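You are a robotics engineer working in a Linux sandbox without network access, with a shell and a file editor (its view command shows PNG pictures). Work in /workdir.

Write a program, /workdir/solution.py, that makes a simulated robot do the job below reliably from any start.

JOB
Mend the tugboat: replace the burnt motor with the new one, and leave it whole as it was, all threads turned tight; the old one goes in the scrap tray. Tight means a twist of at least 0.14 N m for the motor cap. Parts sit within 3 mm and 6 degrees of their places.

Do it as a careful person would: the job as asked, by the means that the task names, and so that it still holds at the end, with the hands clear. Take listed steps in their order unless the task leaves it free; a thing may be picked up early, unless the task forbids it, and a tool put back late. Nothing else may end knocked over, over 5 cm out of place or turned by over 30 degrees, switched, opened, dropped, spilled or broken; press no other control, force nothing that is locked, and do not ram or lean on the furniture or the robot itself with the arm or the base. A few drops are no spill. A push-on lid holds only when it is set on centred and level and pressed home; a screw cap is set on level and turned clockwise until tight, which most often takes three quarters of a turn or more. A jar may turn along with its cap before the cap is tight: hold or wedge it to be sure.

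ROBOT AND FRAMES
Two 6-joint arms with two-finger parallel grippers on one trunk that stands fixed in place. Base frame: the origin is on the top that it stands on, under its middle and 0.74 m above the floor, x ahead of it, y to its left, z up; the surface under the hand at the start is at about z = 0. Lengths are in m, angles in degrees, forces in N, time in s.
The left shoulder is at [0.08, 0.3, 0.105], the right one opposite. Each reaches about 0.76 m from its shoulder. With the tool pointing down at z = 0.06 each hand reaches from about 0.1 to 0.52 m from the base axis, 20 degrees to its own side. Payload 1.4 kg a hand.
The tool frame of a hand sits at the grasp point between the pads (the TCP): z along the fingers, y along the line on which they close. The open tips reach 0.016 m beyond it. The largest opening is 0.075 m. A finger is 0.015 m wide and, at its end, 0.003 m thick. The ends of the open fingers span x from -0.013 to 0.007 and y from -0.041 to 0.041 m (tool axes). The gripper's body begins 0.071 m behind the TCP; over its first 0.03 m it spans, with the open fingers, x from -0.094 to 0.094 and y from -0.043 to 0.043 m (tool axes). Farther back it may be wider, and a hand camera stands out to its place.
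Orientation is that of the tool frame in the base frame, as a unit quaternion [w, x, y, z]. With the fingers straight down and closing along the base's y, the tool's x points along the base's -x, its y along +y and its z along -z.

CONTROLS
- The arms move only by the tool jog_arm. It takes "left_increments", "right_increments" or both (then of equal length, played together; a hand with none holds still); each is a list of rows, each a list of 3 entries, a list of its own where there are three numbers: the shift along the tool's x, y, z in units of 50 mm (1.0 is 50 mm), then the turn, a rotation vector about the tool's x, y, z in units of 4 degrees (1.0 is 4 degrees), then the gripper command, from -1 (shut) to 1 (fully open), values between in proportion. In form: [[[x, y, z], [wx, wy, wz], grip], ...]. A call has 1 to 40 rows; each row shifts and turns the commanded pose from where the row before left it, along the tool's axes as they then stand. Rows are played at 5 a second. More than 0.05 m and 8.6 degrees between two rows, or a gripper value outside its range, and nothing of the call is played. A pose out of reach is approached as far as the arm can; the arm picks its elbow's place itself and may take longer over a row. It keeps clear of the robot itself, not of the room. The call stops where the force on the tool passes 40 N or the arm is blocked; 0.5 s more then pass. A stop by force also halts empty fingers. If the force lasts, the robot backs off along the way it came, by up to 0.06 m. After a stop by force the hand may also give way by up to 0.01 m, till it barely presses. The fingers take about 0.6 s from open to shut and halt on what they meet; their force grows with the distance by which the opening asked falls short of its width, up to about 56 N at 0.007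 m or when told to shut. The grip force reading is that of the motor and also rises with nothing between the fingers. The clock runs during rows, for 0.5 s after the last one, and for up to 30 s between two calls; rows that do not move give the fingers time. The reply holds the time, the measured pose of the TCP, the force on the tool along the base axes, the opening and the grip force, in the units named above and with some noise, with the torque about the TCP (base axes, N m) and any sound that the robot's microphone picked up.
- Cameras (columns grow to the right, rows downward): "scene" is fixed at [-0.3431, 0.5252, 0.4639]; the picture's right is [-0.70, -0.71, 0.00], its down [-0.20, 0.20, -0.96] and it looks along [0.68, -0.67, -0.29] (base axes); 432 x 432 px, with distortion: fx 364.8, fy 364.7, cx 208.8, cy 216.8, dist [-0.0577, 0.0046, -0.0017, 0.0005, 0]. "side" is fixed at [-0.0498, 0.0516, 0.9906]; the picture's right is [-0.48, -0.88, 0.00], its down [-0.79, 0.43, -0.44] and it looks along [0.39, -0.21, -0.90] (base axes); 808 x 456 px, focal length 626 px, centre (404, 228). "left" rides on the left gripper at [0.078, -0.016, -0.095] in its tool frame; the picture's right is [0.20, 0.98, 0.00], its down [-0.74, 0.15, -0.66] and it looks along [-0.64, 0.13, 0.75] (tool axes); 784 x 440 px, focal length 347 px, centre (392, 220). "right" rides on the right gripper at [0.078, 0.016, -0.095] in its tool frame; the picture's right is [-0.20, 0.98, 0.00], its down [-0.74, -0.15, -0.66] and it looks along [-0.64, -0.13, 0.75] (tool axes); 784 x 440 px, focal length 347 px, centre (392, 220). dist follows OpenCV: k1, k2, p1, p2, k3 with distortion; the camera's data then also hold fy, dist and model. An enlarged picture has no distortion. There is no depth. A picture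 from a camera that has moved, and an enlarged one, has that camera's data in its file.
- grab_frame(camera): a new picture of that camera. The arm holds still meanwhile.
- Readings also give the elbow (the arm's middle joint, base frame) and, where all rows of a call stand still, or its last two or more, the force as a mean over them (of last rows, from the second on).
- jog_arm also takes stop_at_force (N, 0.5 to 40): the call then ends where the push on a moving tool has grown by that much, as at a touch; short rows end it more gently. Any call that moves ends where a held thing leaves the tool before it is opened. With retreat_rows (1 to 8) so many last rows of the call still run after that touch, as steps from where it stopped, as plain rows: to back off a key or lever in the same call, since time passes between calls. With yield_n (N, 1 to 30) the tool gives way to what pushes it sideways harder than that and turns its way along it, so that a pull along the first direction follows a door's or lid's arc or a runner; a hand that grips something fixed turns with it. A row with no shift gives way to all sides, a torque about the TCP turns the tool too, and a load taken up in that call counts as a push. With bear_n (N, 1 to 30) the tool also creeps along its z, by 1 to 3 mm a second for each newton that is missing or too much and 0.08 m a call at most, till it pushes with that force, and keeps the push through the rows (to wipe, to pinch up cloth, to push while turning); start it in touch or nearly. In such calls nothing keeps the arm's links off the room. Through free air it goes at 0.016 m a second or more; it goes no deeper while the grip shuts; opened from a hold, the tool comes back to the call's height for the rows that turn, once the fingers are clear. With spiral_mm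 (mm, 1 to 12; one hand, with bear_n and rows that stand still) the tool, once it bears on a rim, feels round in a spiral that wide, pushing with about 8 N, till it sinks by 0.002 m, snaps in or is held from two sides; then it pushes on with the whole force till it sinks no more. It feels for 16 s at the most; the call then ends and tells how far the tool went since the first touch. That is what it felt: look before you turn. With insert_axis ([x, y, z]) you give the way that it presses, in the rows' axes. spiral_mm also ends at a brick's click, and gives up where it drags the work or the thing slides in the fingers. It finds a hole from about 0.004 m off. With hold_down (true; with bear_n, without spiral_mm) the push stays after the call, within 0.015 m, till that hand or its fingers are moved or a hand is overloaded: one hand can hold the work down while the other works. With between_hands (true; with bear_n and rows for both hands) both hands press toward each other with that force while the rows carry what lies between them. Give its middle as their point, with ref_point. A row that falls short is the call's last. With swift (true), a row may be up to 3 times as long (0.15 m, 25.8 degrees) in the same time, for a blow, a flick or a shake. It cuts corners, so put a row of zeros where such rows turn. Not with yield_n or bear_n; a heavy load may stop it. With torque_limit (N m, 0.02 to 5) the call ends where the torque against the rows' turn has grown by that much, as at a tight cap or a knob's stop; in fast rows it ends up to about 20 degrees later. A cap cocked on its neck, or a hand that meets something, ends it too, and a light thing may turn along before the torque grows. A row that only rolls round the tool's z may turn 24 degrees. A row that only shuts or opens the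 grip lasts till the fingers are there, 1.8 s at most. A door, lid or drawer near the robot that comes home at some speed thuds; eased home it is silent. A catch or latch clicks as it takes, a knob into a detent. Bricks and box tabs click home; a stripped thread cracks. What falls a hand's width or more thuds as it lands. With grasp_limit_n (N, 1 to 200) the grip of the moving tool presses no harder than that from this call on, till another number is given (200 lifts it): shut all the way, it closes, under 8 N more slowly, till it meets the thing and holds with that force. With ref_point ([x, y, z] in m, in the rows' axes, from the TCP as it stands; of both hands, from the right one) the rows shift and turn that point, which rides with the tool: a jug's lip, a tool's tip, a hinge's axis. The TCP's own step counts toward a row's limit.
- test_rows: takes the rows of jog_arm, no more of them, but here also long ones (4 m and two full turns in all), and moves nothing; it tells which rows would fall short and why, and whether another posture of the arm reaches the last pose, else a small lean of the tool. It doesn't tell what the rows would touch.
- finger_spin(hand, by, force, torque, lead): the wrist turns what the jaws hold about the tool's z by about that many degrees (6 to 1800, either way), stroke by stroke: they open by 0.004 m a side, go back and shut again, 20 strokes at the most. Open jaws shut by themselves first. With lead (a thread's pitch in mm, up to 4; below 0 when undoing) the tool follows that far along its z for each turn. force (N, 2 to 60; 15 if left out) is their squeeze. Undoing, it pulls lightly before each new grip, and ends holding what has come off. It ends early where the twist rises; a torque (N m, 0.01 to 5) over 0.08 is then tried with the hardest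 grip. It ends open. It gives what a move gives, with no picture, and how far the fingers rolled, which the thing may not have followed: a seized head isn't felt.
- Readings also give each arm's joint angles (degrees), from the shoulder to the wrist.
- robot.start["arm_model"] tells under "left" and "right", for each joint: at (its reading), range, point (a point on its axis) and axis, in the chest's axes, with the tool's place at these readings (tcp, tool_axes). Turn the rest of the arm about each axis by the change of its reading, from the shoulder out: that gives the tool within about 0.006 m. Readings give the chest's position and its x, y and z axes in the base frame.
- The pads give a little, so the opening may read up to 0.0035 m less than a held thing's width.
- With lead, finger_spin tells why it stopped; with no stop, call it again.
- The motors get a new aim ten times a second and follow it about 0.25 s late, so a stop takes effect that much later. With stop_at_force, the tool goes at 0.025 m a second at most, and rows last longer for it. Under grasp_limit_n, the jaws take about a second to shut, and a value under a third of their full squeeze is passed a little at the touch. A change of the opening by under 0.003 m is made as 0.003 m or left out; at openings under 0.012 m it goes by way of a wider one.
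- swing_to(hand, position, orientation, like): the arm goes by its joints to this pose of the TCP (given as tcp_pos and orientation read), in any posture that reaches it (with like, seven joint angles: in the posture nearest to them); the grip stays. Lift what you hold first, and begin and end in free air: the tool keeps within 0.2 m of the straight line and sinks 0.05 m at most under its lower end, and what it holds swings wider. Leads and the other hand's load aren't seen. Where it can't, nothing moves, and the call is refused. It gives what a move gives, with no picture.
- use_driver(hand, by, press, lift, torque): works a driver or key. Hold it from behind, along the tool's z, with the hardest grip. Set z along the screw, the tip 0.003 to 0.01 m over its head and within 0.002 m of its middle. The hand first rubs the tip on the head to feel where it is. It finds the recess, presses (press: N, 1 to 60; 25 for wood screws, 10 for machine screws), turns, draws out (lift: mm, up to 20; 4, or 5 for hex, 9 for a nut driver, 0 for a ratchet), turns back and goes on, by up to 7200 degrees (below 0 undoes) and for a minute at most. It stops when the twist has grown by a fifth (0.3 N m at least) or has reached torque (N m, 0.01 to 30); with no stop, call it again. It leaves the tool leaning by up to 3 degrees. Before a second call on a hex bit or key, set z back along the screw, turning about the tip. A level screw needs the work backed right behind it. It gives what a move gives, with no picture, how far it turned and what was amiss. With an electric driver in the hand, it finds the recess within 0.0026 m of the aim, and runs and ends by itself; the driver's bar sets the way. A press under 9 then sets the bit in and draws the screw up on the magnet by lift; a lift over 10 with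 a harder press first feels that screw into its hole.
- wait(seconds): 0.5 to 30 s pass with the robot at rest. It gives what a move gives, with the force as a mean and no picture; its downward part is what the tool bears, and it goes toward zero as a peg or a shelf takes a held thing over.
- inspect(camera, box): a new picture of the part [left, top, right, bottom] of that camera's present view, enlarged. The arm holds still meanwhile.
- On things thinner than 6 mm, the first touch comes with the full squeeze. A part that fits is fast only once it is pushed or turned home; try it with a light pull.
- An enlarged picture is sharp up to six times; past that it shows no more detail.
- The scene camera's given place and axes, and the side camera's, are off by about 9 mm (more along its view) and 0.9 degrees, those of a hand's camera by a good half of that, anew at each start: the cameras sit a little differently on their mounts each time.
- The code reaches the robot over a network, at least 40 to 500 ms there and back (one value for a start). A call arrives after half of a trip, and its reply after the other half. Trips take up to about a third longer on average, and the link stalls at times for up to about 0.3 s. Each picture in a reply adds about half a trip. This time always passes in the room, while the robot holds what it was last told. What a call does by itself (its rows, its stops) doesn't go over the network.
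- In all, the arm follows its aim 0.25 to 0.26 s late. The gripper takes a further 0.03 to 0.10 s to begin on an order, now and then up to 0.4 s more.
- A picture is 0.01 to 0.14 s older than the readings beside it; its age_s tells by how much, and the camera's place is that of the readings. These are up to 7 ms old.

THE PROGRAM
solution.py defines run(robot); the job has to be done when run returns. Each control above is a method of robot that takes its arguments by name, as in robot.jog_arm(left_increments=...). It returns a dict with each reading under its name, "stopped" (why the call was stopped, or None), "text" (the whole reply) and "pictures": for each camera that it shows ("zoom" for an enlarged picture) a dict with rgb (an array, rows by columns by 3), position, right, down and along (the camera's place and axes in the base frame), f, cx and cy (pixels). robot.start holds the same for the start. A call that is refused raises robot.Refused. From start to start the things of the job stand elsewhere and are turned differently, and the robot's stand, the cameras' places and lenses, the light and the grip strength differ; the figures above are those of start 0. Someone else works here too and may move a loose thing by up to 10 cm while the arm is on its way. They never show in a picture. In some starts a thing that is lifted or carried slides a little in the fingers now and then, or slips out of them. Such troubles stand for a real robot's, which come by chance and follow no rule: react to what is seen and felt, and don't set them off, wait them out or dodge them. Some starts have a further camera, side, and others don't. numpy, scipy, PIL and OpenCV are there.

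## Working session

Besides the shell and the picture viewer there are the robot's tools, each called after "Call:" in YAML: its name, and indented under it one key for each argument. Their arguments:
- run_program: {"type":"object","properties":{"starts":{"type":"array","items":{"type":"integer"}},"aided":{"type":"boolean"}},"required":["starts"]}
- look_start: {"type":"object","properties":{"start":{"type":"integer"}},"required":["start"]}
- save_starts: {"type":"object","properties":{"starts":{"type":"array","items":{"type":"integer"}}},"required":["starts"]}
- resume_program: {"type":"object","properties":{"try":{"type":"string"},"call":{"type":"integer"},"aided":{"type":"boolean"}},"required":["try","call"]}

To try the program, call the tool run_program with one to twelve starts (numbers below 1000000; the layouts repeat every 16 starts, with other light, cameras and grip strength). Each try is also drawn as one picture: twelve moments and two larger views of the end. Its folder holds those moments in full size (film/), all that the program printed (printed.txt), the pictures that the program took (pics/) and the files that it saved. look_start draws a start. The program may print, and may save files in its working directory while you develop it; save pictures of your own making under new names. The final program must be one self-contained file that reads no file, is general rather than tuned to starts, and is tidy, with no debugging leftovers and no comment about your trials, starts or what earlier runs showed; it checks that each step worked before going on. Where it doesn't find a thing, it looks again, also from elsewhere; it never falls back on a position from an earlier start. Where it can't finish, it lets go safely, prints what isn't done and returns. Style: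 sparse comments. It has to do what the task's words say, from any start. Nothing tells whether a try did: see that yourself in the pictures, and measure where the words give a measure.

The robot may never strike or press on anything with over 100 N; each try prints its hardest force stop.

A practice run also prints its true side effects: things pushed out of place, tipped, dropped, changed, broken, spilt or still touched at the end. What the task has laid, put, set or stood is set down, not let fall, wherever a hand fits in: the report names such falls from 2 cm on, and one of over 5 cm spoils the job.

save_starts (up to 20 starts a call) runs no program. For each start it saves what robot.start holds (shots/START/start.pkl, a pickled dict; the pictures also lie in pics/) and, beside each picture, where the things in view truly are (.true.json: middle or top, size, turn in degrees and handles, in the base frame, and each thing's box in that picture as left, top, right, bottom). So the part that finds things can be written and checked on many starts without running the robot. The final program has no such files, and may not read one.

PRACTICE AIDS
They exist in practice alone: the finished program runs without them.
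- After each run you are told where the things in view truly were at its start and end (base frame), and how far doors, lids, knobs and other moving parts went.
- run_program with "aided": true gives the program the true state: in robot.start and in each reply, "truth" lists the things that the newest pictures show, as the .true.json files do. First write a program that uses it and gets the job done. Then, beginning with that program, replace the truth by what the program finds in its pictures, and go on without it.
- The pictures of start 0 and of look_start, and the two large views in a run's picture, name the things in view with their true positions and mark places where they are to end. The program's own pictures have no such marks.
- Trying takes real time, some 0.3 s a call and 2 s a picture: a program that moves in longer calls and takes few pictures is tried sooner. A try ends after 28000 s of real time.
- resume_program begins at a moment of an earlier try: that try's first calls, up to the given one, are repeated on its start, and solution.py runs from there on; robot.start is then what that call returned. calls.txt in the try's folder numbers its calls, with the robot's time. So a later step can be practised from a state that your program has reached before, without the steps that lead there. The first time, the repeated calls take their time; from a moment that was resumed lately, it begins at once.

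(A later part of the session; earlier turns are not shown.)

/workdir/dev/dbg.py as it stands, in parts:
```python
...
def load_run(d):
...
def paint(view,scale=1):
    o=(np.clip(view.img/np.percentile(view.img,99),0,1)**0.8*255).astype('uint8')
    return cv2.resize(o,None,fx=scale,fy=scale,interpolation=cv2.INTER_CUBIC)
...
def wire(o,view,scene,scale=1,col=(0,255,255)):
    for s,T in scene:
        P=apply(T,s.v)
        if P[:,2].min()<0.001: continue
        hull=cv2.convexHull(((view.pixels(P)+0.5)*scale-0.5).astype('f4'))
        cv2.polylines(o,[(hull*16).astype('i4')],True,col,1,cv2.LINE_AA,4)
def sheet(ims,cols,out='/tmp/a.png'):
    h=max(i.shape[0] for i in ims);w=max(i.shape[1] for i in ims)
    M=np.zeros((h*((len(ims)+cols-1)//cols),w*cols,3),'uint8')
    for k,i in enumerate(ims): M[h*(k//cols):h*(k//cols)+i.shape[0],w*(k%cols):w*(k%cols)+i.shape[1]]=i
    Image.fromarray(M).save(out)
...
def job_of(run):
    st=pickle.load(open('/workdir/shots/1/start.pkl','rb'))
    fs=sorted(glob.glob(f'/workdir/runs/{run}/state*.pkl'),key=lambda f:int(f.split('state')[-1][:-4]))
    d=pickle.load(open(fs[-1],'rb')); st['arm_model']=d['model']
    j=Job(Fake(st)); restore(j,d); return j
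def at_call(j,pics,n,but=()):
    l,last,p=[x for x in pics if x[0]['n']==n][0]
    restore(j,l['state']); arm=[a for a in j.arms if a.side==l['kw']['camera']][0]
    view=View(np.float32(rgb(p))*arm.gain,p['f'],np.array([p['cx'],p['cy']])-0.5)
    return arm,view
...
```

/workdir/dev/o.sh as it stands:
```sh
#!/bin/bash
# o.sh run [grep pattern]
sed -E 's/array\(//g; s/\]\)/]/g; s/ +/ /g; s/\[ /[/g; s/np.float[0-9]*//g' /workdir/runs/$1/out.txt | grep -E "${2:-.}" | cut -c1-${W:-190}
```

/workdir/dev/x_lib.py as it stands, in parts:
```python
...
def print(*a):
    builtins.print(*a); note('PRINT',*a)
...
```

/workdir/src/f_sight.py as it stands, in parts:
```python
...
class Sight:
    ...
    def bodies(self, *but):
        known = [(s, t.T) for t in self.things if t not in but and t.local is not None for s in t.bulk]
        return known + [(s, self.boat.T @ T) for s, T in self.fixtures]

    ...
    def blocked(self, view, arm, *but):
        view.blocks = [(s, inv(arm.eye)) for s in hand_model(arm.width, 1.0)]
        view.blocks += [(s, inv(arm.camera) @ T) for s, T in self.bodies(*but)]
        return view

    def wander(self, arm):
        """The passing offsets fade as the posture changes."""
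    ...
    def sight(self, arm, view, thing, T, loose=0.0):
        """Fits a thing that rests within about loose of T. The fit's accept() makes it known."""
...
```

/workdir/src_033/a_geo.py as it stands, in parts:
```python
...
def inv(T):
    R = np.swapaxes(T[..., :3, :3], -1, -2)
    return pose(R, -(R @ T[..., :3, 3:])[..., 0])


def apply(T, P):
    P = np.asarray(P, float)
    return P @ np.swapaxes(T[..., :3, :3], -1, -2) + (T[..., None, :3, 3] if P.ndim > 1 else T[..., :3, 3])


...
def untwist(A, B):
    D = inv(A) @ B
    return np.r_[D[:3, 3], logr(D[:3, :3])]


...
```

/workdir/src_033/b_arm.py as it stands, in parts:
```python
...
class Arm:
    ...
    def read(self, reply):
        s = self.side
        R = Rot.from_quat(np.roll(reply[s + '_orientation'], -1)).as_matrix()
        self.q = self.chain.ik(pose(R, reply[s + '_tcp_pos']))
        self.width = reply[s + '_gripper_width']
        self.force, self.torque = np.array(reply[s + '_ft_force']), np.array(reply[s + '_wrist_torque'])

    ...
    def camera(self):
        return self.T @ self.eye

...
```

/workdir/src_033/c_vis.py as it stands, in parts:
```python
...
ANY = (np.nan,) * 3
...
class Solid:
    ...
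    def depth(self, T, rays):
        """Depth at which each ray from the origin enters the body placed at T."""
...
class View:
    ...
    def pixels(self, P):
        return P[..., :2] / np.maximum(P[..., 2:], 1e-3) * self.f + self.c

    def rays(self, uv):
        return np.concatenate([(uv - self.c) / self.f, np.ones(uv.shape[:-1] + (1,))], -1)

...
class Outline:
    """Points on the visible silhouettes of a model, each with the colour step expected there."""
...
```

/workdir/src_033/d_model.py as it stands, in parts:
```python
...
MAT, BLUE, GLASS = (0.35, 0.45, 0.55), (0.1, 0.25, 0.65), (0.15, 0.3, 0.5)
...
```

Call:
run_program:
  starts: [48,49,50,52,53,56,58,61]
  aided: true

```text
start 48: the program ran to its end; ended at 1058 s after 716 calls; force stops 0; side effects: none; picture: runs/034_start48/film.png
truly, at the start (base frame, m): new motor middle [0.337, 0.005, 0.012], turned -49.0 degrees; boat cabin middle [0.297, -0.16, 0.08], turned -90.0 degrees; scrap tray top [0.227, -0.345, 0.004], turned -90.0 degrees; push pin middle [0.357, 0.285, 0.017], turned -90.0 degrees; push pin middle [0.357, 0.231, 0.017], turned -90.0 degrees; drive link middle [0.324, 0.286, 0.017], turned -90.0 degrees; link stand middle [0.337, 0.258, 0.009], turned -90.0 degrees; drive link middle [0.324, 0.232, 0.017], turned -90.0 degrees; leaflet middle [0.507, -0.14, 0.133], turned -86.0 degrees; leaflet middle [0.531, 0.43, 0.133], turned -90.0 degrees; drive motor middle [0.244, 0.29, 0.008], turned -84.0 degrees; scrap tray middle [0.227, -0.345, 0.011], turned -90.0 degrees; drive cover middle [0.167, 0.28, 0.006], turned -94.0 degrees; drive cover middle [0.167, 0.19, 0.006], turned -87.0 degrees; motor stand middle [0.177, 0.0, 0.006], turned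 -90.0 degrees
truly, at the end (base frame, m): new motor middle [0.297, -0.16, 0.063], turned -160.0 degrees; motor cap middle [0.297, -0.16, 0.071], turned 23.0 degrees; boat cabin middle [0.156, -0.122, 0.036], turned -76.0 degrees; burnt motor middle [0.228, -0.344, 0.022], turned -106.0 degrees; scrap tray top [0.227, -0.345, 0.004], turned -90.0 degrees; drive motor middle [0.244, 0.29, 0.008], turned -84.0 degrees; drive cover middle [0.167, 0.28, 0.006], turned -94.0 degrees; scrap tray middle [0.227, -0.345, 0.011], turned -90.0 degrees; drive link middle [0.324, 0.286, 0.017], turned -90.0 degrees; drive link middle [0.324, 0.232, 0.017], turned -90.0 degrees; drive cover middle [0.167, 0.19, 0.006], turned -87.0 degrees; link stand middle [0.337, 0.258, 0.009], turned -90.0 degrees; push pin middle [0.357, 0.231, 0.017], turned -90.0 degrees; leaflet middle [0.507, -0.14, 0.133], turned -86.0 degrees; leaflet middle [0.531, 0.43, 0.133], turned -90.0 degrees; motor stand middle [0.177, 0.0, 0.006], turned -90.0 degrees
Trying again: the new motor would not go in.
Trying again: the new motor would not go in.
Trying again: the new motor would not go in.
Trying again: the cabin is not where it was.
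Trying again: the boat could not be made out.
Trying again: the boat could not be made out.
Trying again: the boat could not be made out.
Trying again: the boat could not be made out.
Trying again: the boat could not be made out.
Trying again: the boat could not be made out.
Trying again: the boat could not be made out.
Stopped: the cabin could not be moved. Not done: put the cabin back.

start 49: the program ran to its end; ended at 667 s after 371 calls; force stops 0; side effects: none; picture: runs/034_start49/film.png
truly, at the start (base frame, m): new motor middle [0.138, -0.001, 0.012], turned -52.0 degrees; boat cabin middle [0.297, -0.11, 0.08], turned -90.0 degrees; scrap tray top [0.194, -0.107, 0.004], turned 93.0 degrees; push pin middle [0.357, 0.281, 0.017], turned -90.0 degrees; push pin middle [0.357, 0.335, 0.017], turned -90.0 degrees; drive link middle [0.324, 0.282, 0.017], turned -90.0 degrees; link stand middle [0.337, 0.308, 0.009], turned -90.0 degrees; drive link middle [0.324, 0.336, 0.017], turned -90.0 degrees; drive motor middle [0.244, 0.28, 0.008], turned -94.0 degrees; drive motor middle [0.244, 0.34, 0.008], turned -84.0 degrees; leaflet middle [0.531, 0.48, 0.133], turned -90.0 degrees; drive cover middle [0.167, 0.33, 0.006], turned -94.0 degrees; drive cover middle [0.167, 0.24, 0.006], turned -87.0 degrees; scrap tray middle [0.194, -0.107, 0.011], turned 93.0 degrees; leaflet middle [0.516, -0.015, 0.133], turned -92.0 degrees; motor stand middle [0.177, 0.05, 0.006], turned -90.0 degrees
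truly, at the end (base frame, m): new motor middle [0.297, -0.11, 0.063], turned 79.0 degrees; motor cap middle [0.297, -0.11, 0.071], turned -34.0 degrees; boat cabin middle [0.297, -0.11, 0.08], turned -90.0 degrees; scrap tray top [0.194, -0.107, 0.004], turned 93.0 degrees; drive motor middle [0.244, 0.28, 0.008], turned -94.0 degrees; drive motor middle [0.244, 0.34, 0.008], turned -84.0 degrees; drive cover middle [0.167, 0.33, 0.006], turned -94.0 degrees; drive cover middle [0.167, 0.24, 0.006], turned -87.0 degrees; drive link middle [0.324, 0.282, 0.017], turned -90.0 degrees; drive link middle [0.324, 0.336, 0.017], turned -90.0 degrees; push pin middle [0.357, 0.281, 0.017], turned -90.0 degrees; link stand middle [0.337, 0.308, 0.009], turned -90.0 degrees; push pin middle [0.357, 0.335, 0.017], turned -90.0 degrees; scrap tray middle [0.194, -0.107, 0.011], turned 93.0 degrees; motor stand middle [0.177, 0.05, 0.006], turned -90.0 degrees; leaflet middle [0.531, 0.48, 0.133], turned -90.0 degrees
The tugboat is mended.

start 50: the simulator could not run this start; take another

start 52: the program ran to its end; ended at 659 s after 420 calls; force stops 0; side effects: none; picture: runs/034_start52/film.png
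truly, at the start (base frame, m): new motor middle [0.169, 0.207, 0.018], turned 82.0 degrees; boat cabin middle [0.397, -0.01, 0.08], turned -90.0 degrees; scrap tray top [0.327, -0.195, 0.004], turned -90.0 degrees; drive link middle [0.424, 0.382, 0.017], turned -90.0 degrees; drive motor middle [0.344, 0.38, 0.008], turned -94.0 degrees; link stand middle [0.437, 0.408, 0.009], turned -90.0 degrees; scrap tray middle [0.327, -0.195, 0.011], turned -90.0 degrees; drive cover middle [0.267, 0.34, 0.006], turned -87.0 degrees; drive link middle [0.424, 0.436, 0.017], turned -90.0 degrees; push pin middle [0.457, 0.435, 0.017], turned -90.0 degrees; drive motor middle [0.344, 0.44, 0.008], turned -84.0 degrees; motor stand middle [0.277, 0.15, 0.006], turned -90.0 degrees; drive cover middle [0.267, 0.43, 0.006], turned -94.0 degrees; leaflet middle [0.611, 0.058, 0.133], turned -88.0 degrees; leaflet middle [0.631, 0.58, 0.133], turned -90.0 degrees
truly, at the end (base frame, m): new motor middle [0.152, 0.179, 0.012], turned 105.0 degrees; motor cap middle [0.246, 0.063, 0.015], turned 30.0 degrees; boat cabin middle [0.448, 0.164, 0.036], turned -45.0 degrees; burnt motor middle [0.331, -0.195, 0.022], turned -135.0 degrees; scrap tray top [0.327, -0.195, 0.004], turned -90.0 degrees; drive cover middle [0.267, 0.34, 0.006], turned -87.0 degrees; drive cover middle [0.267, 0.43, 0.006], turned -94.0 degrees; scrap tray middle [0.327, -0.195, 0.011], turned -90.0 degrees; drive motor middle [0.344, 0.38, 0.008], turned -94.0 degrees; motor stand middle [0.277, 0.15, 0.006], turned -90.0 degrees; drive motor middle [0.344, 0.44, 0.008], turned -84.0 degrees; drive link middle [0.424, 0.382, 0.017], turned -90.0 degrees; drive link middle [0.424, 0.436, 0.017], turned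 -90.0 degrees; push pin middle [0.457, 0.381, 0.017], turned -90.0 degrees; link stand middle [0.437, 0.408, 0.009], turned -90.0 degrees
Trying again: the new motor is not where it was.
Trying again: something is in the way.
Trying again: the fingers missed the new motor.
Trying again: the new motor is not where it was.
Trying again: something is in the way.
Trying again: something is in the way.
Trying again: the new motor is not where it was.
Stopped: the new motor was not found. Not done: put the new motor in; set the cap on; turn the cap tight; put the cabin back.

start 53: the program ran to its end; ended at 862 s after 446 calls; force stops 0; side effects: none; picture: runs/034_start53/film.png
truly, at the start (base frame, m): new motor middle [0.116, 0.103, 0.018], turned 30.0 degrees; boat cabin middle [0.347, 0.04, 0.08], turned -90.0 degrees; scrap tray top [0.277, -0.145, 0.004], turned -90.0 degrees; push pin middle [0.407, 0.431, 0.017], turned -90.0 degrees; drive link middle [0.374, 0.432, 0.017], turned -90.0 degrees; link stand middle [0.387, 0.458, 0.009], turned -90.0 degrees; drive motor middle [0.294, 0.43, 0.008], turned -94.0 degrees; push pin middle [0.407, 0.485, 0.017], turned -90.0 degrees; leaflet middle [0.536, 0.119, 0.133], turned -81.0 degrees; drive link middle [0.374, 0.486, 0.017], turned -90.0 degrees; scrap tray middle [0.277, -0.145, 0.011], turned -90.0 degrees; motor stand middle [0.227, 0.2, 0.006], turned -90.0 degrees; drive cover middle [0.217, 0.39, 0.006], turned -87.0 degrees; drive motor middle [0.294, 0.49, 0.008], turned -84.0 degrees; drive cover middle [0.217, 0.48, 0.006], turned -94.0 degrees; leaflet middle [0.581, 0.63, 0.133], turned -90.0 degrees
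truly, at the end (base frame, m): new motor middle [0.347, 0.04, 0.063], turned 29.0 degrees; motor cap middle [0.347, 0.04, 0.071], turned -68.0 degrees; boat cabin middle [0.347, 0.04, 0.08], turned -90.0 degrees; burnt motor middle [0.281, -0.147, 0.022], turned -91.0 degrees; scrap tray top [0.278, -0.146, 0.004], turned -90.0 degrees; drive cover middle [0.217, 0.39, 0.006], turned -87.0 degrees; motor stand middle [0.227, 0.2, 0.006], turned -90.0 degrees; drive motor middle [0.294, 0.43, 0.008], turned -94.0 degrees; scrap tray middle [0.278, -0.146, 0.011], turned -90.0 degrees; drive cover middle [0.217, 0.48, 0.006], turned -94.0 degrees; drive link middle [0.374, 0.432, 0.017], turned -90.0 degrees; drive motor middle [0.294, 0.49, 0.008], turned -84.0 degrees; drive link middle [0.374, 0.486, 0.017], turned -90.0 degrees; link stand middle [0.387, 0.458, 0.009], turned -90.0 degrees; leaflet middle [0.536, 0.119, 0.133], turned -81.0 degrees
The tugboat is mended.

start 56: the program ran to its end; ended at 879 s after 412 calls; force stops 0; side effects: none; picture: runs/034_start56/film.png
truly, at the start (base frame, m): new motor middle [0.082, 0.009, 0.018], turned 37.0 degrees; boat cabin middle [0.247, 0.04, 0.08], turned -90.0 degrees; scrap tray top [0.177, -0.145, 0.004], turned -90.0 degrees; push pin middle [0.307, 0.431, 0.017], turned -90.0 degrees; drive link middle [0.274, 0.432, 0.017], turned -90.0 degrees; link stand middle [0.287, 0.458, 0.009], turned -90.0 degrees; drive link middle [0.274, 0.486, 0.017], turned -90.0 degrees; drive motor middle [0.194, 0.43, 0.008], turned -94.0 degrees; scrap tray middle [0.177, -0.145, 0.011], turned -90.0 degrees; leaflet middle [0.485, -0.01, 0.133], turned -87.0 degrees; drive motor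 middle [0.194, 0.49, 0.008], turned -84.0 degrees; motor stand middle [0.127, 0.2, 0.006], turned -90.0 degrees; drive cover middle [0.117, 0.39, 0.006], turned -87.0 degrees; leaflet middle [0.481, 0.63, 0.133], turned -90.0 degrees; drive cover middle [0.117, 0.48, 0.006], turned -94.0 degrees
truly, at the end (base frame, m): new motor middle [0.247, 0.04, 0.063], turned 19.0 degrees; motor cap middle [0.247, 0.04, 0.071], turned 6.0 degrees; boat cabin middle [0.247, 0.04, 0.08], turned -90.0 degrees; burnt motor middle [0.18, -0.151, 0.022], turned -76.0 degrees; scrap tray top [0.177, -0.145, 0.004], turned -90.0 degrees; drive link middle [0.274, 0.432, 0.017], turned -90.0 degrees; drive motor middle [0.194, 0.43, 0.008], turned -94.0 degrees; drive cover middle [0.117, 0.39, 0.006], turned -87.0 degrees; push pin middle [0.307, 0.431, 0.017], turned -90.0 degrees; motor stand middle [0.127, 0.2, 0.006], turned -90.0 degrees; link stand middle [0.287, 0.458, 0.009], turned -90.0 degrees; scrap tray middle [0.177, -0.145, 0.011], turned -90.0 degrees; drive link middle [0.274, 0.486, 0.017], turned -90.0 degrees; drive motor middle [0.194, 0.49, 0.008], turned -84.0 degrees; drive cover middle [0.117, 0.48, 0.006], turned -94.0 degrees; leaflet middle [0.485, -0.01, 0.133], turned -87.0 degrees
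Trying again: something is in the way.
The tugboat is mended.

start 58: the program ran to its end; ended at 805 s after 472 calls; force stops 1, the hardest at 40 N; side effects: none; picture: runs/034_start58/film.png
truly, at the start (base frame, m): new motor middle [0.355, 0.186, 0.012], turned 174.0 degrees; boat cabin middle [0.347, 0.04, 0.08], turned -90.0 degrees; scrap tray top [0.277, -0.145, 0.004], turned -90.0 degrees; push pin middle [0.407, 0.431, 0.017], turned -90.0 degrees; drive link middle [0.374, 0.432, 0.017], turned -90.0 degrees; link stand middle [0.387, 0.458, 0.009], turned -90.0 degrees; leaflet middle [0.53, 0.133, 0.133], turned -90.0 degrees; drive motor middle [0.294, 0.43, 0.008], turned -94.0 degrees; push pin middle [0.407, 0.485, 0.017], turned -90.0 degrees; drive link middle [0.374, 0.486, 0.017], turned -90.0 degrees; scrap tray middle [0.277, -0.145, 0.011], turned -90.0 degrees; motor stand middle [0.227, 0.2, 0.006], turned -90.0 degrees; drive cover middle [0.217, 0.39, 0.006], turned -87.0 degrees; drive motor middle [0.294, 0.49, 0.008], turned -84.0 degrees; drive cover middle [0.217, 0.48, 0.006], turned -94.0 degrees; leaflet middle [0.581, 0.63, 0.133], turned -90.0 degrees
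truly, at the end (base frame, m): new motor middle [0.347, 0.04, 0.063], turned 94.0 degrees; motor cap middle [0.347, 0.04, 0.071], turned -67.0 degrees; boat cabin middle [0.347, 0.04, 0.08], turned -90.0 degrees; burnt motor middle [0.281, -0.149, 0.022], turned -89.0 degrees; scrap tray top [0.277, -0.145, 0.004], turned -90.0 degrees; drive cover middle [0.217, 0.39, 0.006], turned -87.0 degrees; motor stand middle [0.227, 0.2, 0.006], turned -90.0 degrees; drive motor middle [0.294, 0.43, 0.008], turned -94.0 degrees; scrap tray middle [0.277, -0.145, 0.011], turned -90.0 degrees; drive cover middle [0.217, 0.48, 0.006], turned -94.0 degrees; drive link middle [0.374, 0.432, 0.017], turned -90.0 degrees; drive motor middle [0.294, 0.49, 0.008], turned -84.0 degrees; drive link middle [0.374, 0.486, 0.017], turned -90.0 degrees; link stand middle [0.387, 0.458, 0.009], turned -90.0 degrees; leaflet middle [0.532, 0.133, 0.133], turned -91.0 degrees
Trying again: the arm was stopped on its way.
Trying again: the cap is not where it was.
The tugboat is mended.

start 61: the program ran to its end; ended at 45 s after 18 calls; force stops 0; side effects: none; picture: runs/034_start61/film.png
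truly, at the start (base frame, m): new motor middle [0.301, 0.113, 0.012], turned 92.0 degrees; boat cabin middle [0.397, 0.09, 0.08], turned -90.0 degrees; scrap tray top [0.327, -0.095, 0.004], turned -90.0 degrees; motor stand middle [0.277, 0.25, 0.006], turned -90.0 degrees; drive link middle [0.424, 0.482, 0.017], turned -90.0 degrees; push pin middle [0.457, 0.481, 0.017], turned -90.0 degrees; drive motor middle [0.344, 0.48, 0.008], turned -94.0 degrees; drive cover middle [0.267, 0.44, 0.006], turned -87.0 degrees; leaflet middle [0.607, 0.167, 0.133], turned -94.0 degrees; scrap tray middle [0.327, -0.095, 0.011], turned -90.0 degrees; link stand middle [0.437, 0.508, 0.009], turned -90.0 degrees; drive link middle [0.424, 0.536, 0.017], turned -90.0 degrees; push pin middle [0.457, 0.535, 0.017], turned -90.0 degrees; drive motor middle [0.344, 0.54, 0.008], turned -84.0 degrees; drive cover middle [0.267, 0.53, 0.006], turned -94.0 degrees; leaflet middle [0.631, 0.68, 0.133], turned -90.0 degrees
truly, at the end (base frame, m): new motor middle [0.301, 0.113, 0.012], turned 92.0 degrees; boat cabin middle [0.397, 0.09, 0.08], turned -90.0 degrees; scrap tray top [0.327, -0.095, 0.004], turned -90.0 degrees; motor stand middle [0.277, 0.25, 0.006], turned -90.0 degrees; drive cover middle [0.267, 0.44, 0.006], turned -87.0 degrees; drive motor middle [0.344, 0.48, 0.008], turned -94.0 degrees; drive cover middle [0.267, 0.53, 0.006], turned -94.0 degrees; drive link middle [0.424, 0.482, 0.017], turned -90.0 degrees; drive motor middle [0.344, 0.54, 0.008], turned -84.0 degrees; push pin middle [0.457, 0.481, 0.017], turned -90.0 degrees; scrap tray middle [0.327, -0.095, 0.011], turned -90.0 degrees; link stand middle [0.437, 0.508, 0.009], turned -90.0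 degrees; drive link middle [0.424, 0.536, 0.017], turned -90.0 degrees; push pin middle [0.457, 0.535, 0.017], turned -90.0 degrees; leaflet middle [0.607, 0.167, 0.133], turned -94.0 degrees
Traceback (most recent call last):
  File "solution.py", line 1491, in run
    try: _run(g)
         ~~~~^^^
  File "solution.py", line 1427, in run
    left[0][1]()
    ~~~~~~~~~~^^
  File "solution.py", line 1411, in <lambda>
    ('take the cabin off', lambda: self.bring(self.cabin, None)),
                                   ~~~~~~~~~~^^^^^^^^^^^^^^^^^^
  File "solution.py", line 1338, in bring
    self.carry(part, where)
    ~~~~~~~~~~^^^^^^^^^^^^^
  File "solution.py", line 1316, in carry
    arm, tool, targets, extra = self.choose(part, *final)
                                ~~~~~~~~~~~^^^^^^^^^^^^^^
  File "solution.py", line 1000, in choose
    give = np.array([(self.ease(arm, part, targets) + extra[:, None]).min(0, initial=np.inf) for arm in arms])
                      ~~~~~~~~~^^^^^^^^^^^^^^^^^^^^
  File "solution.py", line 976, in ease
    return cost.reshape(len(poses), -1, len(part.grasps)).min(1)
           ~~~~~~~~~~~~^^^^^^^^^^^^^^^^^^^^^^^^^^^^^^^^^^
ValueError: cannot reshape array of size 0 into shape (0,newaxis,12)
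```

```bash
cd /workdir; W=200 dev/o.sh 034_start61 | head -30; echo; W=150 dev/o.sh 034_start48 'robot:|PRINT|STEP|insert|seated|choose|unseen|target' | sed 's/TRUE [0-9]* //' | cut -c1-130 | head -90
```

```text
[0] STEP find the boat, the tray and the new motor
[0] real 0 cpu 1
[8] eye right 0.8 167 [-0.18 -0.68 -3.77 -1.97 3.24 1.66]
[8] search boat [(0.04, [329., -106.])]
[8] try boat 0.18 74
[11] eye left 0.83 143 [-11.52 5.01 12.37 -8.81 -4. 2.58]
[11] search boat [(0.23, [399., 84.]), (0.05, [565., 165.]), (0.05, [533., 294.]), (0.05, [524., 65.]), (0.04, [335., -59.])]
[11] try boat 0.98 314
[11] see boat 0.98 314 [-0.2 -1.6 2.7 -7.9 -35. 26.2]
[11] see boat 0.98 218 [-0. -0. 0.1 0.9 -0. 0. ]
[11] search tray [(0.31, [329., -101.])]
[12] try tray 0.9 156
[12] see tray 0.9 156 [5.2 0.2 0.4 1.3 -1.3 22.1]
[12] search new motor [(0.26, [316., 114.]), (0.25, [317., 116.]), (0.21, [347., -9.]), (0.18, [7., -59.]), (0.17, [90., -198.]), (0.16, [509., 264.]), (0.15, [493., -30.]), (0.15, [294., 241.]), (0.1
[13] try new motor 0.76 141
[13] see new motor 0.76 141 [-0.8 1. -0.4 56.2 -0.2 -0.6]
[13] look [0.4 0.09 0. ] right 0.23 [31. 5. 82. 65. 62. 96.]
[16] see boat 0.95 324 [-10.4 7.5 10.8 33.3 31.3 -30.2]
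[16] look [0.34 0.27 -0. ] right 0.24 [37. -4. 84. 55. 48. 106.]
[18] see boat 1.0 265 [0.1 -0.6 -0.2 -1.9 1.4 -1.2]
[18] clutter [[[-198.0, -140.0], [-126.0, -140.0], [-126.0, -102.0], [-198.0, -102.0]]]
[18] leaflet [7.53 107.74] [-0.4 0.13]
[18] STEP take the cabin off
[18] real 52 cpu 13
[18] PRINT Traceback (most recent call last):
 File "solution.py", line 1491, in run
 try: _run(g)
 ~~~~^^^
 File "solution.py", line 1427, in run
 left[0][1]()

[0] STEP find the boat, the tray and the new motor
[15] unseen boat 0.8 118
[19] STEP take the cabin off
[19] choose cabin right 0 6 1.2 0.9 72
[32] robot: heard: pop
[33] target cabin 0.5 [154.74 -97.58 0. ]
[35] unseen boat 0.86 19
[41] STEP unscrew the cap
[137] STEP set the cap aside
[137] target cap 1.2 [368.21 -350.66 0. ]
[145] STEP put the burnt motor in the tray
[145] choose burnt motor right 9 2 1.1 0.7 1
[158] target burnt motor 0.7 [224.05 -344.3 3.78]
[166] STEP put the new motor in
[166] choose new motor right 12 17 4.2 0.8 250
[180] target new motor 3.5 [272.7 32.35 12. ]
[182] unseen boat 0.0 0
[188] choose new motor left 12 14 3.0 1.9 1
[207] target new motor 1.7 [292.43 -156.39 45.38]
[243] insert new motor [0. 0.] [2.5 1.68] 15.7 [-0.6 -1.4 4.3] [0.3, -0.164, 0.079] 2 [0.061, 0.097]
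[246] insert new motor [-1.25 -0.84] [2.95 2.7 ] 13.7 [0.7 -2.9 3.4] [0.3, -0.164, 0.077] 2 [0.059, 0.095]
[249] insert new motor [-2.72 -2.19] [2.35 0.9 ] 13.7 [-0.7 -3.6 3.6] [0.298, -0.163, 0.077] 2 [0.059, 0.095]
[252] insert new motor [-3.9 -2.64] [2.43 1.36] 13.6 [0. -4.3 4.5] [0.299, -0.163, 0.077] 3 [0.059, 0.095]
[255] insert new motor [-5.11 -3.32] [0.14 -0.19] 12.5 [-0.5 -2.1 5.6] [0.297, -0.161, 0.076] 0 [0.058, 0.093]
[258] insert new motor [-5.18 -3.23] [-1.09 -0.59] 10.3 [1.2 -3.8 2.2] [0.297, -0.159, 0.073] 2 [0.055, 0.091]
[264] insert new motor [-4.63 -2.93] [-1.15 -1.96] 13.2 [-0.9 -2.1 3.8] [0.295, -0.159, 0.076] 2 [0.058, 0.094]
[267] insert new motor [-4.06 -1.95] [-2.19 0.65] 13.6 [-1.2 -2.4 4.1] [0.298, -0.158, 0.076] 1 [0.059, 0.094]
[270] insert new motor [-2.96 -2.27] [-1.55 -1.51] 13.2 [-1. -2.4 4.1] [0.296, -0.159, 0.076] 1 [0.058, 0.094]
[273] insert new motor [-2.19 -1.52] [-2.29 -0.04] 13.2 [-0.1 -1.6 3.3] [0.297, -0.158, 0.076] 1 [0.058, 0.094]
[276] insert new motor [-1.04 -1.5 ] [-0.51 -0.56] 15.4 [-2.3 1.1 3.1] [0.297, -0.16, 0.078] 1 [0.06, 0.096]
[279] insert new motor [-0.79 -1.22] [1.06 0.95] 16.0 [-0.8 -0.4 3.8] [0.298, -0.161, 0.079] 2 [0.061, 0.097]
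[279] PRINT Trying again: the new motor would not go in.
[280] target new motor 1.2 [293.43 -157.86 45.38]
[313] insert new motor [0. 0.] [1.51 0.52] 13.8 [-0.6 -1.4 3.9] [0.299, -0.163, 0.077] 1 [0.059, 0.095]
[316] insert new motor [-0.75 -0.26] [1.63 0.58] 13.7 [-1.7 -1.2 3.4] [0.299, -0.163, 0.077] 1 [0.059, 0.095]
[319] insert new motor [-1.57 -0.55] [3.54 0.63] 13.8 [-0.9 -3.1 4.2] [0.298, -0.164, 0.077] 2 [0.059, 0.095]
[322] insert new motor [-3.34 -0.87] [3.53 1.18] 13.9 [0.5 -3.5 4.9] [0.298, -0.164, 0.077] 2 [0.059, 0.095]
[325] insert new motor [-5.1 -1.46] [-1.75 -0.1 ] 12.7 [0.4 -1.9 4.4] [0.297, -0.159, 0.076] 1 [0.058, 0.094]
[328] insert new motor [-4.23 -1.41] [-1.77 -0.3 ] 12.7 [-1.2 -0.2 2.5] [0.297, -0.159, 0.076] 1 [0.058, 0.093]
[331] insert new motor [-3.34 -1.26] [-4.45 0.21] 13.8 [-1. -2.3 4.5] [0.299, -0.158, 0.077] 1 [0.059, 0.095]
[334] insert new motor [-1.11 -1.36] [2.32 1.23] 13.7 [-0.5 -1.6 4.2] [0.299, -0.163, 0.077] 2 [0.059, 0.095]
[337] insert new motor [-2.27 -1.98] [0.69 0.97] 13.4 [-1. -0.3 4.8] [0.298, -0.161, 0.076] 1 [0.059, 0.094]
[340] insert new motor [-2.62 -2.46] [-0.08 -0.36] 12.0 [-0.7 -0.9 4.7] [0.297, -0.161, 0.075] 1 [0.057, 0.093]
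[346] insert new motor [-2.58 -2.28] [-0.76 -2.78] 13.7 [-0.7 -2. 3.8] [0.295, -0.16, 0.077] 1 [0.059, 0.095]
[349] insert new motor [-2.2 -0.89] [0.68 -1.23] 12.7 [-1.2 -1.5 2.9] [0.296, -0.161, 0.076] 2 [0.058, 0.094]
[349] PRINT Trying again: the new motor would not go in.
[350] target new motor 2.6 [293.45 -157.87 45.37]
[380] insert new motor [0. 0.] [-0.64 -0.58] 12.8 [-0.8 -1.1 3.3] [0.296, -0.159, 0.076] 2 [0.058, 0.094]
[383] insert new motor [0.32 0.29] [-0.74 -0.14] 12.1 [-0.8 -1.1 4.1] [0.297, -0.159, 0.075] 2 [0.057, 0.094]
[389] insert new motor [0.69 0.36] [-0.65 0.03] 10.9 [0. -1.8 4.7] [0.297, -0.16, 0.075] 2 [0.057, 0.093]
[395] insert new motor [1.01 0.34] [1.46 5.74] 13.6 [0.5 -1.4 2.9] [0.302, -0.161, 0.078] 4 [0.059, 0.096]
[398] insert new motor [0.28 -2.53] [-0.58 0.39] 11.1 [-0.2 -3. 4.2] [0.297, -0.159, 0.075] 4 [0.057, 0.094]
[404] insert new motor [0.57 -2.72] [0.43 0.11] 8.0 [1.1 -3.5 2.6] [0.297, -0.16, 0.072] 5 [0.053, 0.091]
[410] insert new motor [0.36 -2.78] [0.85 -0.25] 9.3 [-0.2 -1.5 4.9] [0.297, -0.161, 0.074] 4 [0.055, 0.092]
[416] insert new motor [-0.07 -2.65] [0.54 -0.25] 8.4 [0.9 -3.7 2. ] [0.297, -0.16, 0.073] 5 [0.054, 0.091]
[422] insert new motor [-0.33 -2.53] [0.55 -0.12] 9.6 [-1.5 -2.1 3. ] [0.297, -0.16, 0.074] 4 [0.055, 0.092]
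[428] insert new motor [-0.61 -2.47] [0.36 -0.21] 9.2 [-0.6 -2.4 3.8] [0.297, -0.16, 0.074] 4 [0.055, 0.092]
[434] insert new motor [-0.79 -2.36] [0.97 -0.23] 9.9 [0.2 -2. 3.8] [0.297, -0.161, 0.074] 4 [0.056, 0.093]
[440] insert new motor [-1.27 -2.25] [-0.62 -0.68] 11.6 [0.1 -3.1 4.6] [0.296, -0.159, 0.076] 3 [0.058, 0.094]
[443] PRINT Trying again: the new motor would not go in.
[444] target new motor inf [293.46 -157.88 45.37]
[444] target new motor 1.5 [207.42 33.08 12. ]
[446] unseen boat 0.75 9
[452] choose new motor left 12 14 2.8 1.8 1
[462] target new motor 1.6 [293.34 -157.75 45.36]
[492] insert new motor [0. 0.] [3.03 0.81] 13.7 [-1.1 0. 4. ] [0.299, -0.164, 0.077] 2 [0.059, 0.095]
[495] insert new motor [-1.51 -0.41] [4.43 2.01] 13.8 [-0.6 -2.8 4. ] [0.299, -0.165, 0.077] 3 [0.059, 0.095]
[498] insert new motor [-3.73 -1.41] [-0.11 0.93] 12.8 [-0.6 -1.6 4.4] [0.298, -0.16, 0.076] 2 [0.058, 0.094]
[501] insert new motor [-3.67 -1.88] [-1.29 -0.45] 10.6 [-0.9 -2.4 3.6] [0.297, -0.159, 0.074] 1 [0.056, 0.091]
[508] seated new motor [0.56 0.36 0.17 0.83 -1.82 -0.59] [0.297, -0.16, 0.063] 0 [0.046, 0.081]
[508] STEP set the cap on
[508] choose cap right 13 1 1.7 1.1 1
[525] target cap 0.9 [293.45 -157.85 55.97]
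[546] insert cap [0. 0.] [-1.54 2.17] 10.0 [-1.3 -2.7 6.9] [0.299, -0.159, 0.081] 0 [0.066, 0.095]
[549] insert cap [0.77 -1.09] [0.16 0.34] 5.9 [2.4 -1.6 6.2] [0.297, -0.16, 0.077] 0 [0.062, 0.091]
[556] seated cap [-0.79 0.12 5.54 9.64 -15.57 -1.47] [0.297, -0.16, 0.077] 0 [0.062, 0.091]
[556] STEP turn the cap tight
[669] seated cap 0.7375550925659419 [0.297, -0.16, 0.071] 0 [0.056, 0.085]
[669] STEP put the cabin back
[669] choose cabin right 0 7 0.9 0.3 1
[672] unseen cabin 0.0 0
[672] PRINT Trying again: the cabin is not where it was.
[675] unseen boat 0.48 109
[676] choose cabin right 0 6 0.9 0.3 1
[686] target cabin 0.8 [293.34 -157.92 43.95]
[688] unseen boat 0.0 0
[688] PRINT Trying again: the boat could not be made out.
[689] target cabin 0.9 [293.22 -158.03 43.57]
[691] unseen boat 0.0 0
[691] PRINT Trying again: the boat could not be made out.
```

```bash
cd /workdir; grep -l spiral dev/* src_old/* 2>/dev/null; W=150 dev/o.sh 034_start48 | awk -F'[][]' '$2>=668 && $2<=692' | sed 's/TRUE [0-9]* //'; cat > /tmp/v.py <<'E'
import sys; exec(open('/workdir/dev/dbg.py').read())
run=sys.argv[1]; j=job_of(run); log,pics=load_run(run); ims=[]
for n in map(int,sys.argv[2:]):
    arm,view=at_call(j,pics,n); o=paint(view)
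    wire(o,view,[(s,inv(arm.camera)@T) for s,T in j.bodies()]); ims.append(o); print(n,arm.q,arm.bias)
sheet(ims,2 if len(ims)>1 else 1)
E
cp /tmp/v.py dev/v2.py; python3 dev/v2.py 034_start48 672 675 688 35
```

```text
dev/e15.py
[668] see boat 0.9 266 [0.7 -0.1 0. -0.5 -1.1 -1.9]
[669] measure cap 0.96 89 [0.6 0.6 0.6 -3.8 3.5 -0.1] [0.297, -0.16, 0.071] 0 [0.056, 0.085]
[669] seated cap 0.7375550925659419 [0.297, -0.16, 0.071] 0 [0.056, 0.085]
[669] STEP put the cabin back
[669] real 1225 cpu 87
[669] choose cabin right 0 7 0.9 0.3 1
[672] unseen cabin 0.0 0
[672] PRINT Trying again: the cabin is not where it was.
[673] look [0.15 -0.11 0. ] right 0.2 [29. -17. 114. 84. 69. 65.]
[675] unseen boat 0.48 109
[675] search cabin [(0.32, [155., -99.])]
[676] try cabin 0.93 265
[676] see cabin 0.93 265 [-0.5 -0.9 1. -7.7 11.2 -8.1]
[676] choose cabin right 0 6 0.9 0.3 1
[679] see cabin 0.95 301 [-3.8 0.6 1.9 4.6 6.8 3.2]
[681] see cabin 0.93 329 [0.1 0.8 0.3 1.9 2.1 -3.8]
[681] steer cabin [0.03 0.19 0.55] 0.6
[683] see cabin 0.79 358 [-1.3 -0.9 0.7 -1. -1.4 6.2]
[683] steer cabin [-0.17 0.74 1.29] 0.5
[684] clasp cabin 0.0523 0.0545 [0.16, -0.103, 0.036] 0 [0.0, 0.072]
[686] measure cabin 0.79 337 [-1.2 -0.1 -1.1 0.3 6.7 -6.1] [0.158, -0.104, 0.089] 1 [0.052, 0.126]
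[686] target cabin 0.8 [293.34 -157.92 43.95]
[688] unseen boat 0.0 0
[688] PRINT Trying again: the boat could not be made out.
[689] target cabin 0.9 [293.22 -158.03 43.57]
[691] unseen boat 0.0 0
[691] PRINT Trying again: the boat could not be made out.
[692] target cabin 0.9 [293.22 -158.03 43.57]
672 [ 65.61 -15.12 124.24  64.97  87.34 -24.09] [-0.3   0.42 -0.31  1.45 -1.29 -1.58]
675 [ 29.2  -16.58 113.45  84.02  68.87  64.43] [-0.3   0.42 -0.31  1.45 -1.29 -1.58]
688 [ 29.36  -4.18 106.42  70.53  82.08 -38.03] [-0.3   0.41 -0.26  1.44 -1.25 -1.57]
35 [ 61.03 -18.11 127.19  55.49  77.68 -40.97] [ 0.09  0.49 -0.33  1.45 -1.16 -1.51]
```

View /tmp/a.png

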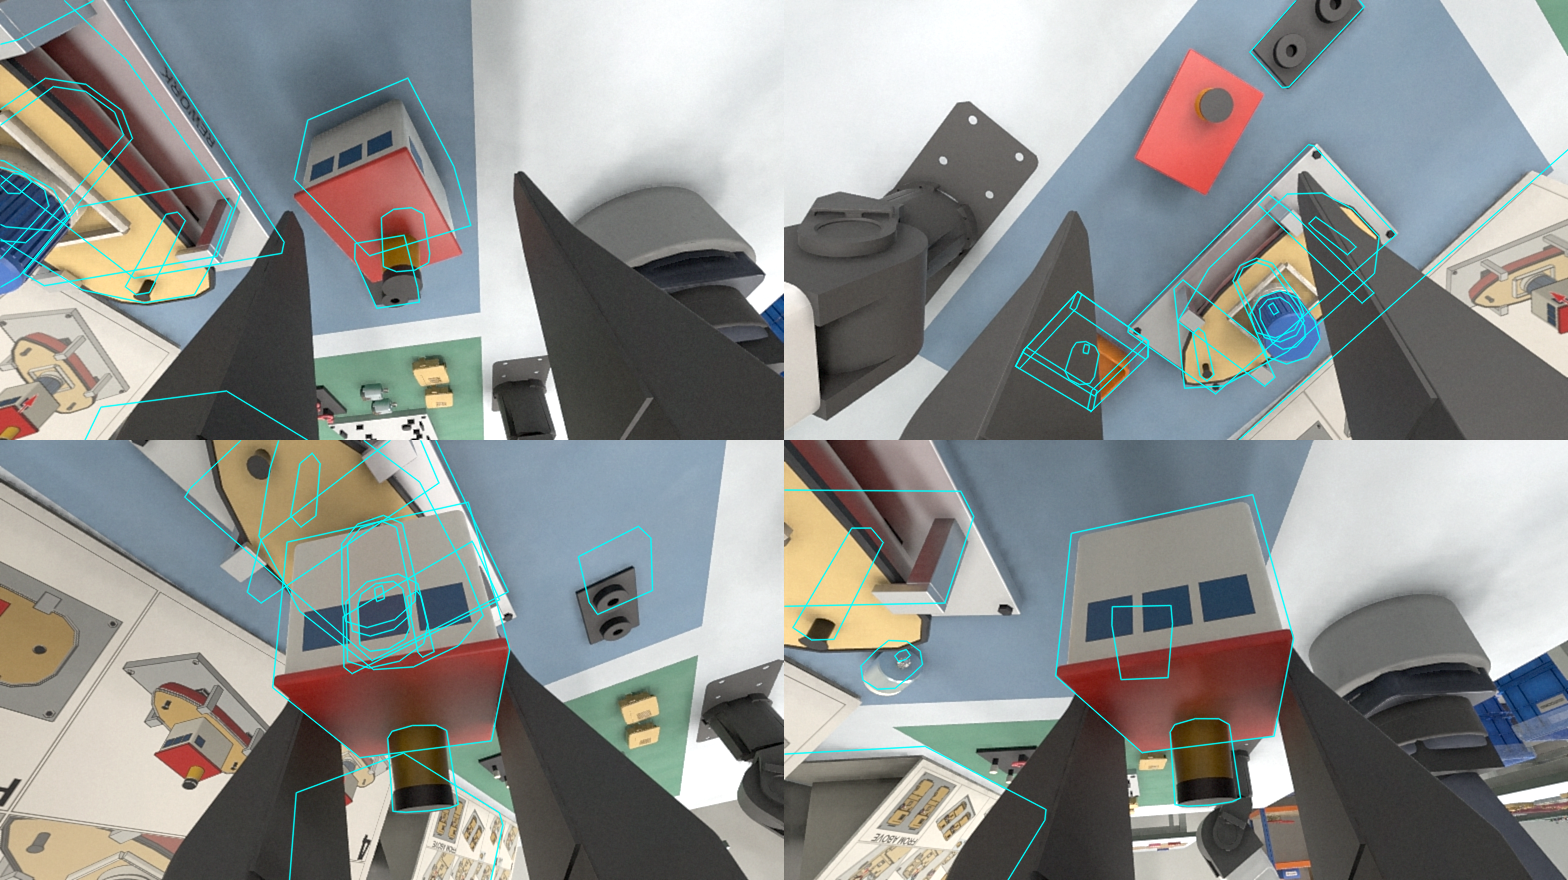

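```bash
cd /workdir; cat dev/e15.py | head -40; cat > /tmp/v.py <<'E'
import sys; exec(open('/workdir/dev/dbg.py').read())
run='034_start48'; j=job_of(run); log,pics=load_run(run); ims=[]
arm,view=at_call(j,pics,672); j.wander(arm)
view=j.blocked(view,arm,j.cabin)
T=inv(arm.camera)@j.cabin.T
print(arm.camera[:3,3], len(Outline(view,j.cabin.model,T,ANY).points))
for i,(s,B) in enumerate(view.blocks):
    d=s.depth(B,view.rays(view.pixels(apply(T,j.cabin.middle))[None]))
    if np.isfinite(d[0]): print(i,d,s.v.min(0),s.v.max(0))
fit=j.sight(arm,view,j.cabin,j.cabin.T,0.012); print(fit.share,fit.count,untwist(T,fit.T)*1e3)
arm,view=at_call(j,pics,688); j.wander(arm)
view=j.blocked(view,arm,j.boat)
T=inv(arm.camera)@j.boat.T
print(arm.camera[:3,3], len(Outline(view,j.boat.model,T,MAT).points))
for i,(s,B) in enumerate(view.blocks):
    d=s.depth(B,view.rays(np.array([[300,30.]])))
    if np.isfinite(d[0]): print(i,d,s.v.min(0),s.v.max(0))
print(j.fixtures[0][1], j.fixtures[0][0].v)
E
python3 /tmp/v.py
```

```text
def main(g):
    a = Arm(g,'right'); w = World(g, a, [0.297, -0.11, -90]); H=w.load('018_start1/state11.pkl')['H']
    hand=lambda: inv(a.tool)@locate(w,MOTOR,a.tool@H,[0.003,0.001,0.003,0.01,0.02,0.001],reach=0,half=80)
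    W=lambda z,yaw=142,dx=0,dy=0: w.B()@pose(rz(yaw+90),[dx,dy,z])@inv(H)
    look=lambda: w.look(OPEN,[(s,inv(a.eye)@H) for s in MOTOR])
    w.goto(pose(ry(-20)@DOWN,[0.3,-0.3,0.17])); w.goto(W(0.13)); a.line(W(0.09)); look(); H=hand()
    a.settle(W(0.063)); look(); H=hand(); a.settle(W(0.062)); look(); w.zoom(w.B()[:3,3]+[0,0,0.07],80); g.truth('new'); w.save(H=H)
    rel=lambda: print('motor in boat',(inv(w.B())@a.tool@H)[:3,3]*1e3,np.degrees((inv(w.B())@a.tool@H)[:2,2]))
    rel()
    a.line(W(0.048),step=0.002,stop_at_force=5); look(); rel(); g.truth('new')
    a.line(W(0.063),step=0.004); a.settle(W(0.061,dx=0.002,dy=0.0015)); look(); rel()
    down=(a.tool[:3,:3].T@[0,0,-1]).tolist()
    a.send([],rest=10,bear_n=6,spiral_mm=4,insert_axis=down); print(g.last['text'][-400:]); look(); rel(); H=hand(); rel(); g.truth('new')
    a.send([],rest=3); a.fingers(0.04); rel(); w.zoom(w.B()[:3,3]+[0,0,0.07],80); g.truth('new'); w.save()
[ 0.14 -0.22  0.16] 7
0.0 0 [ 0.  0.  0. -0.  0. -0.]
[ 0.24 -0.26  0.19] 1
[[ 1.   -0.03  0.   -0.  ]
 [ 0.03  1.    0.    0.11]
 [ 0.    0.    1.    0.  ]
 [ 0.    0.    0.    1.  ]] [[-0.4   0.01  0.  ]
 [-0.4   0.01  0.02]
 [-0.4   0.15  0.27]
 [-0.4   0.2   0.27]
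 [-0.4   0.2   0.  ]
 [ 0.4   0.01  0.  ]
 [ 0.4   0.01  0.02]
 [ 0.4   0.15  0.27]
 [ 0.4   0.2   0.27]
 [ 0.4   0.2   0.  ]]
```

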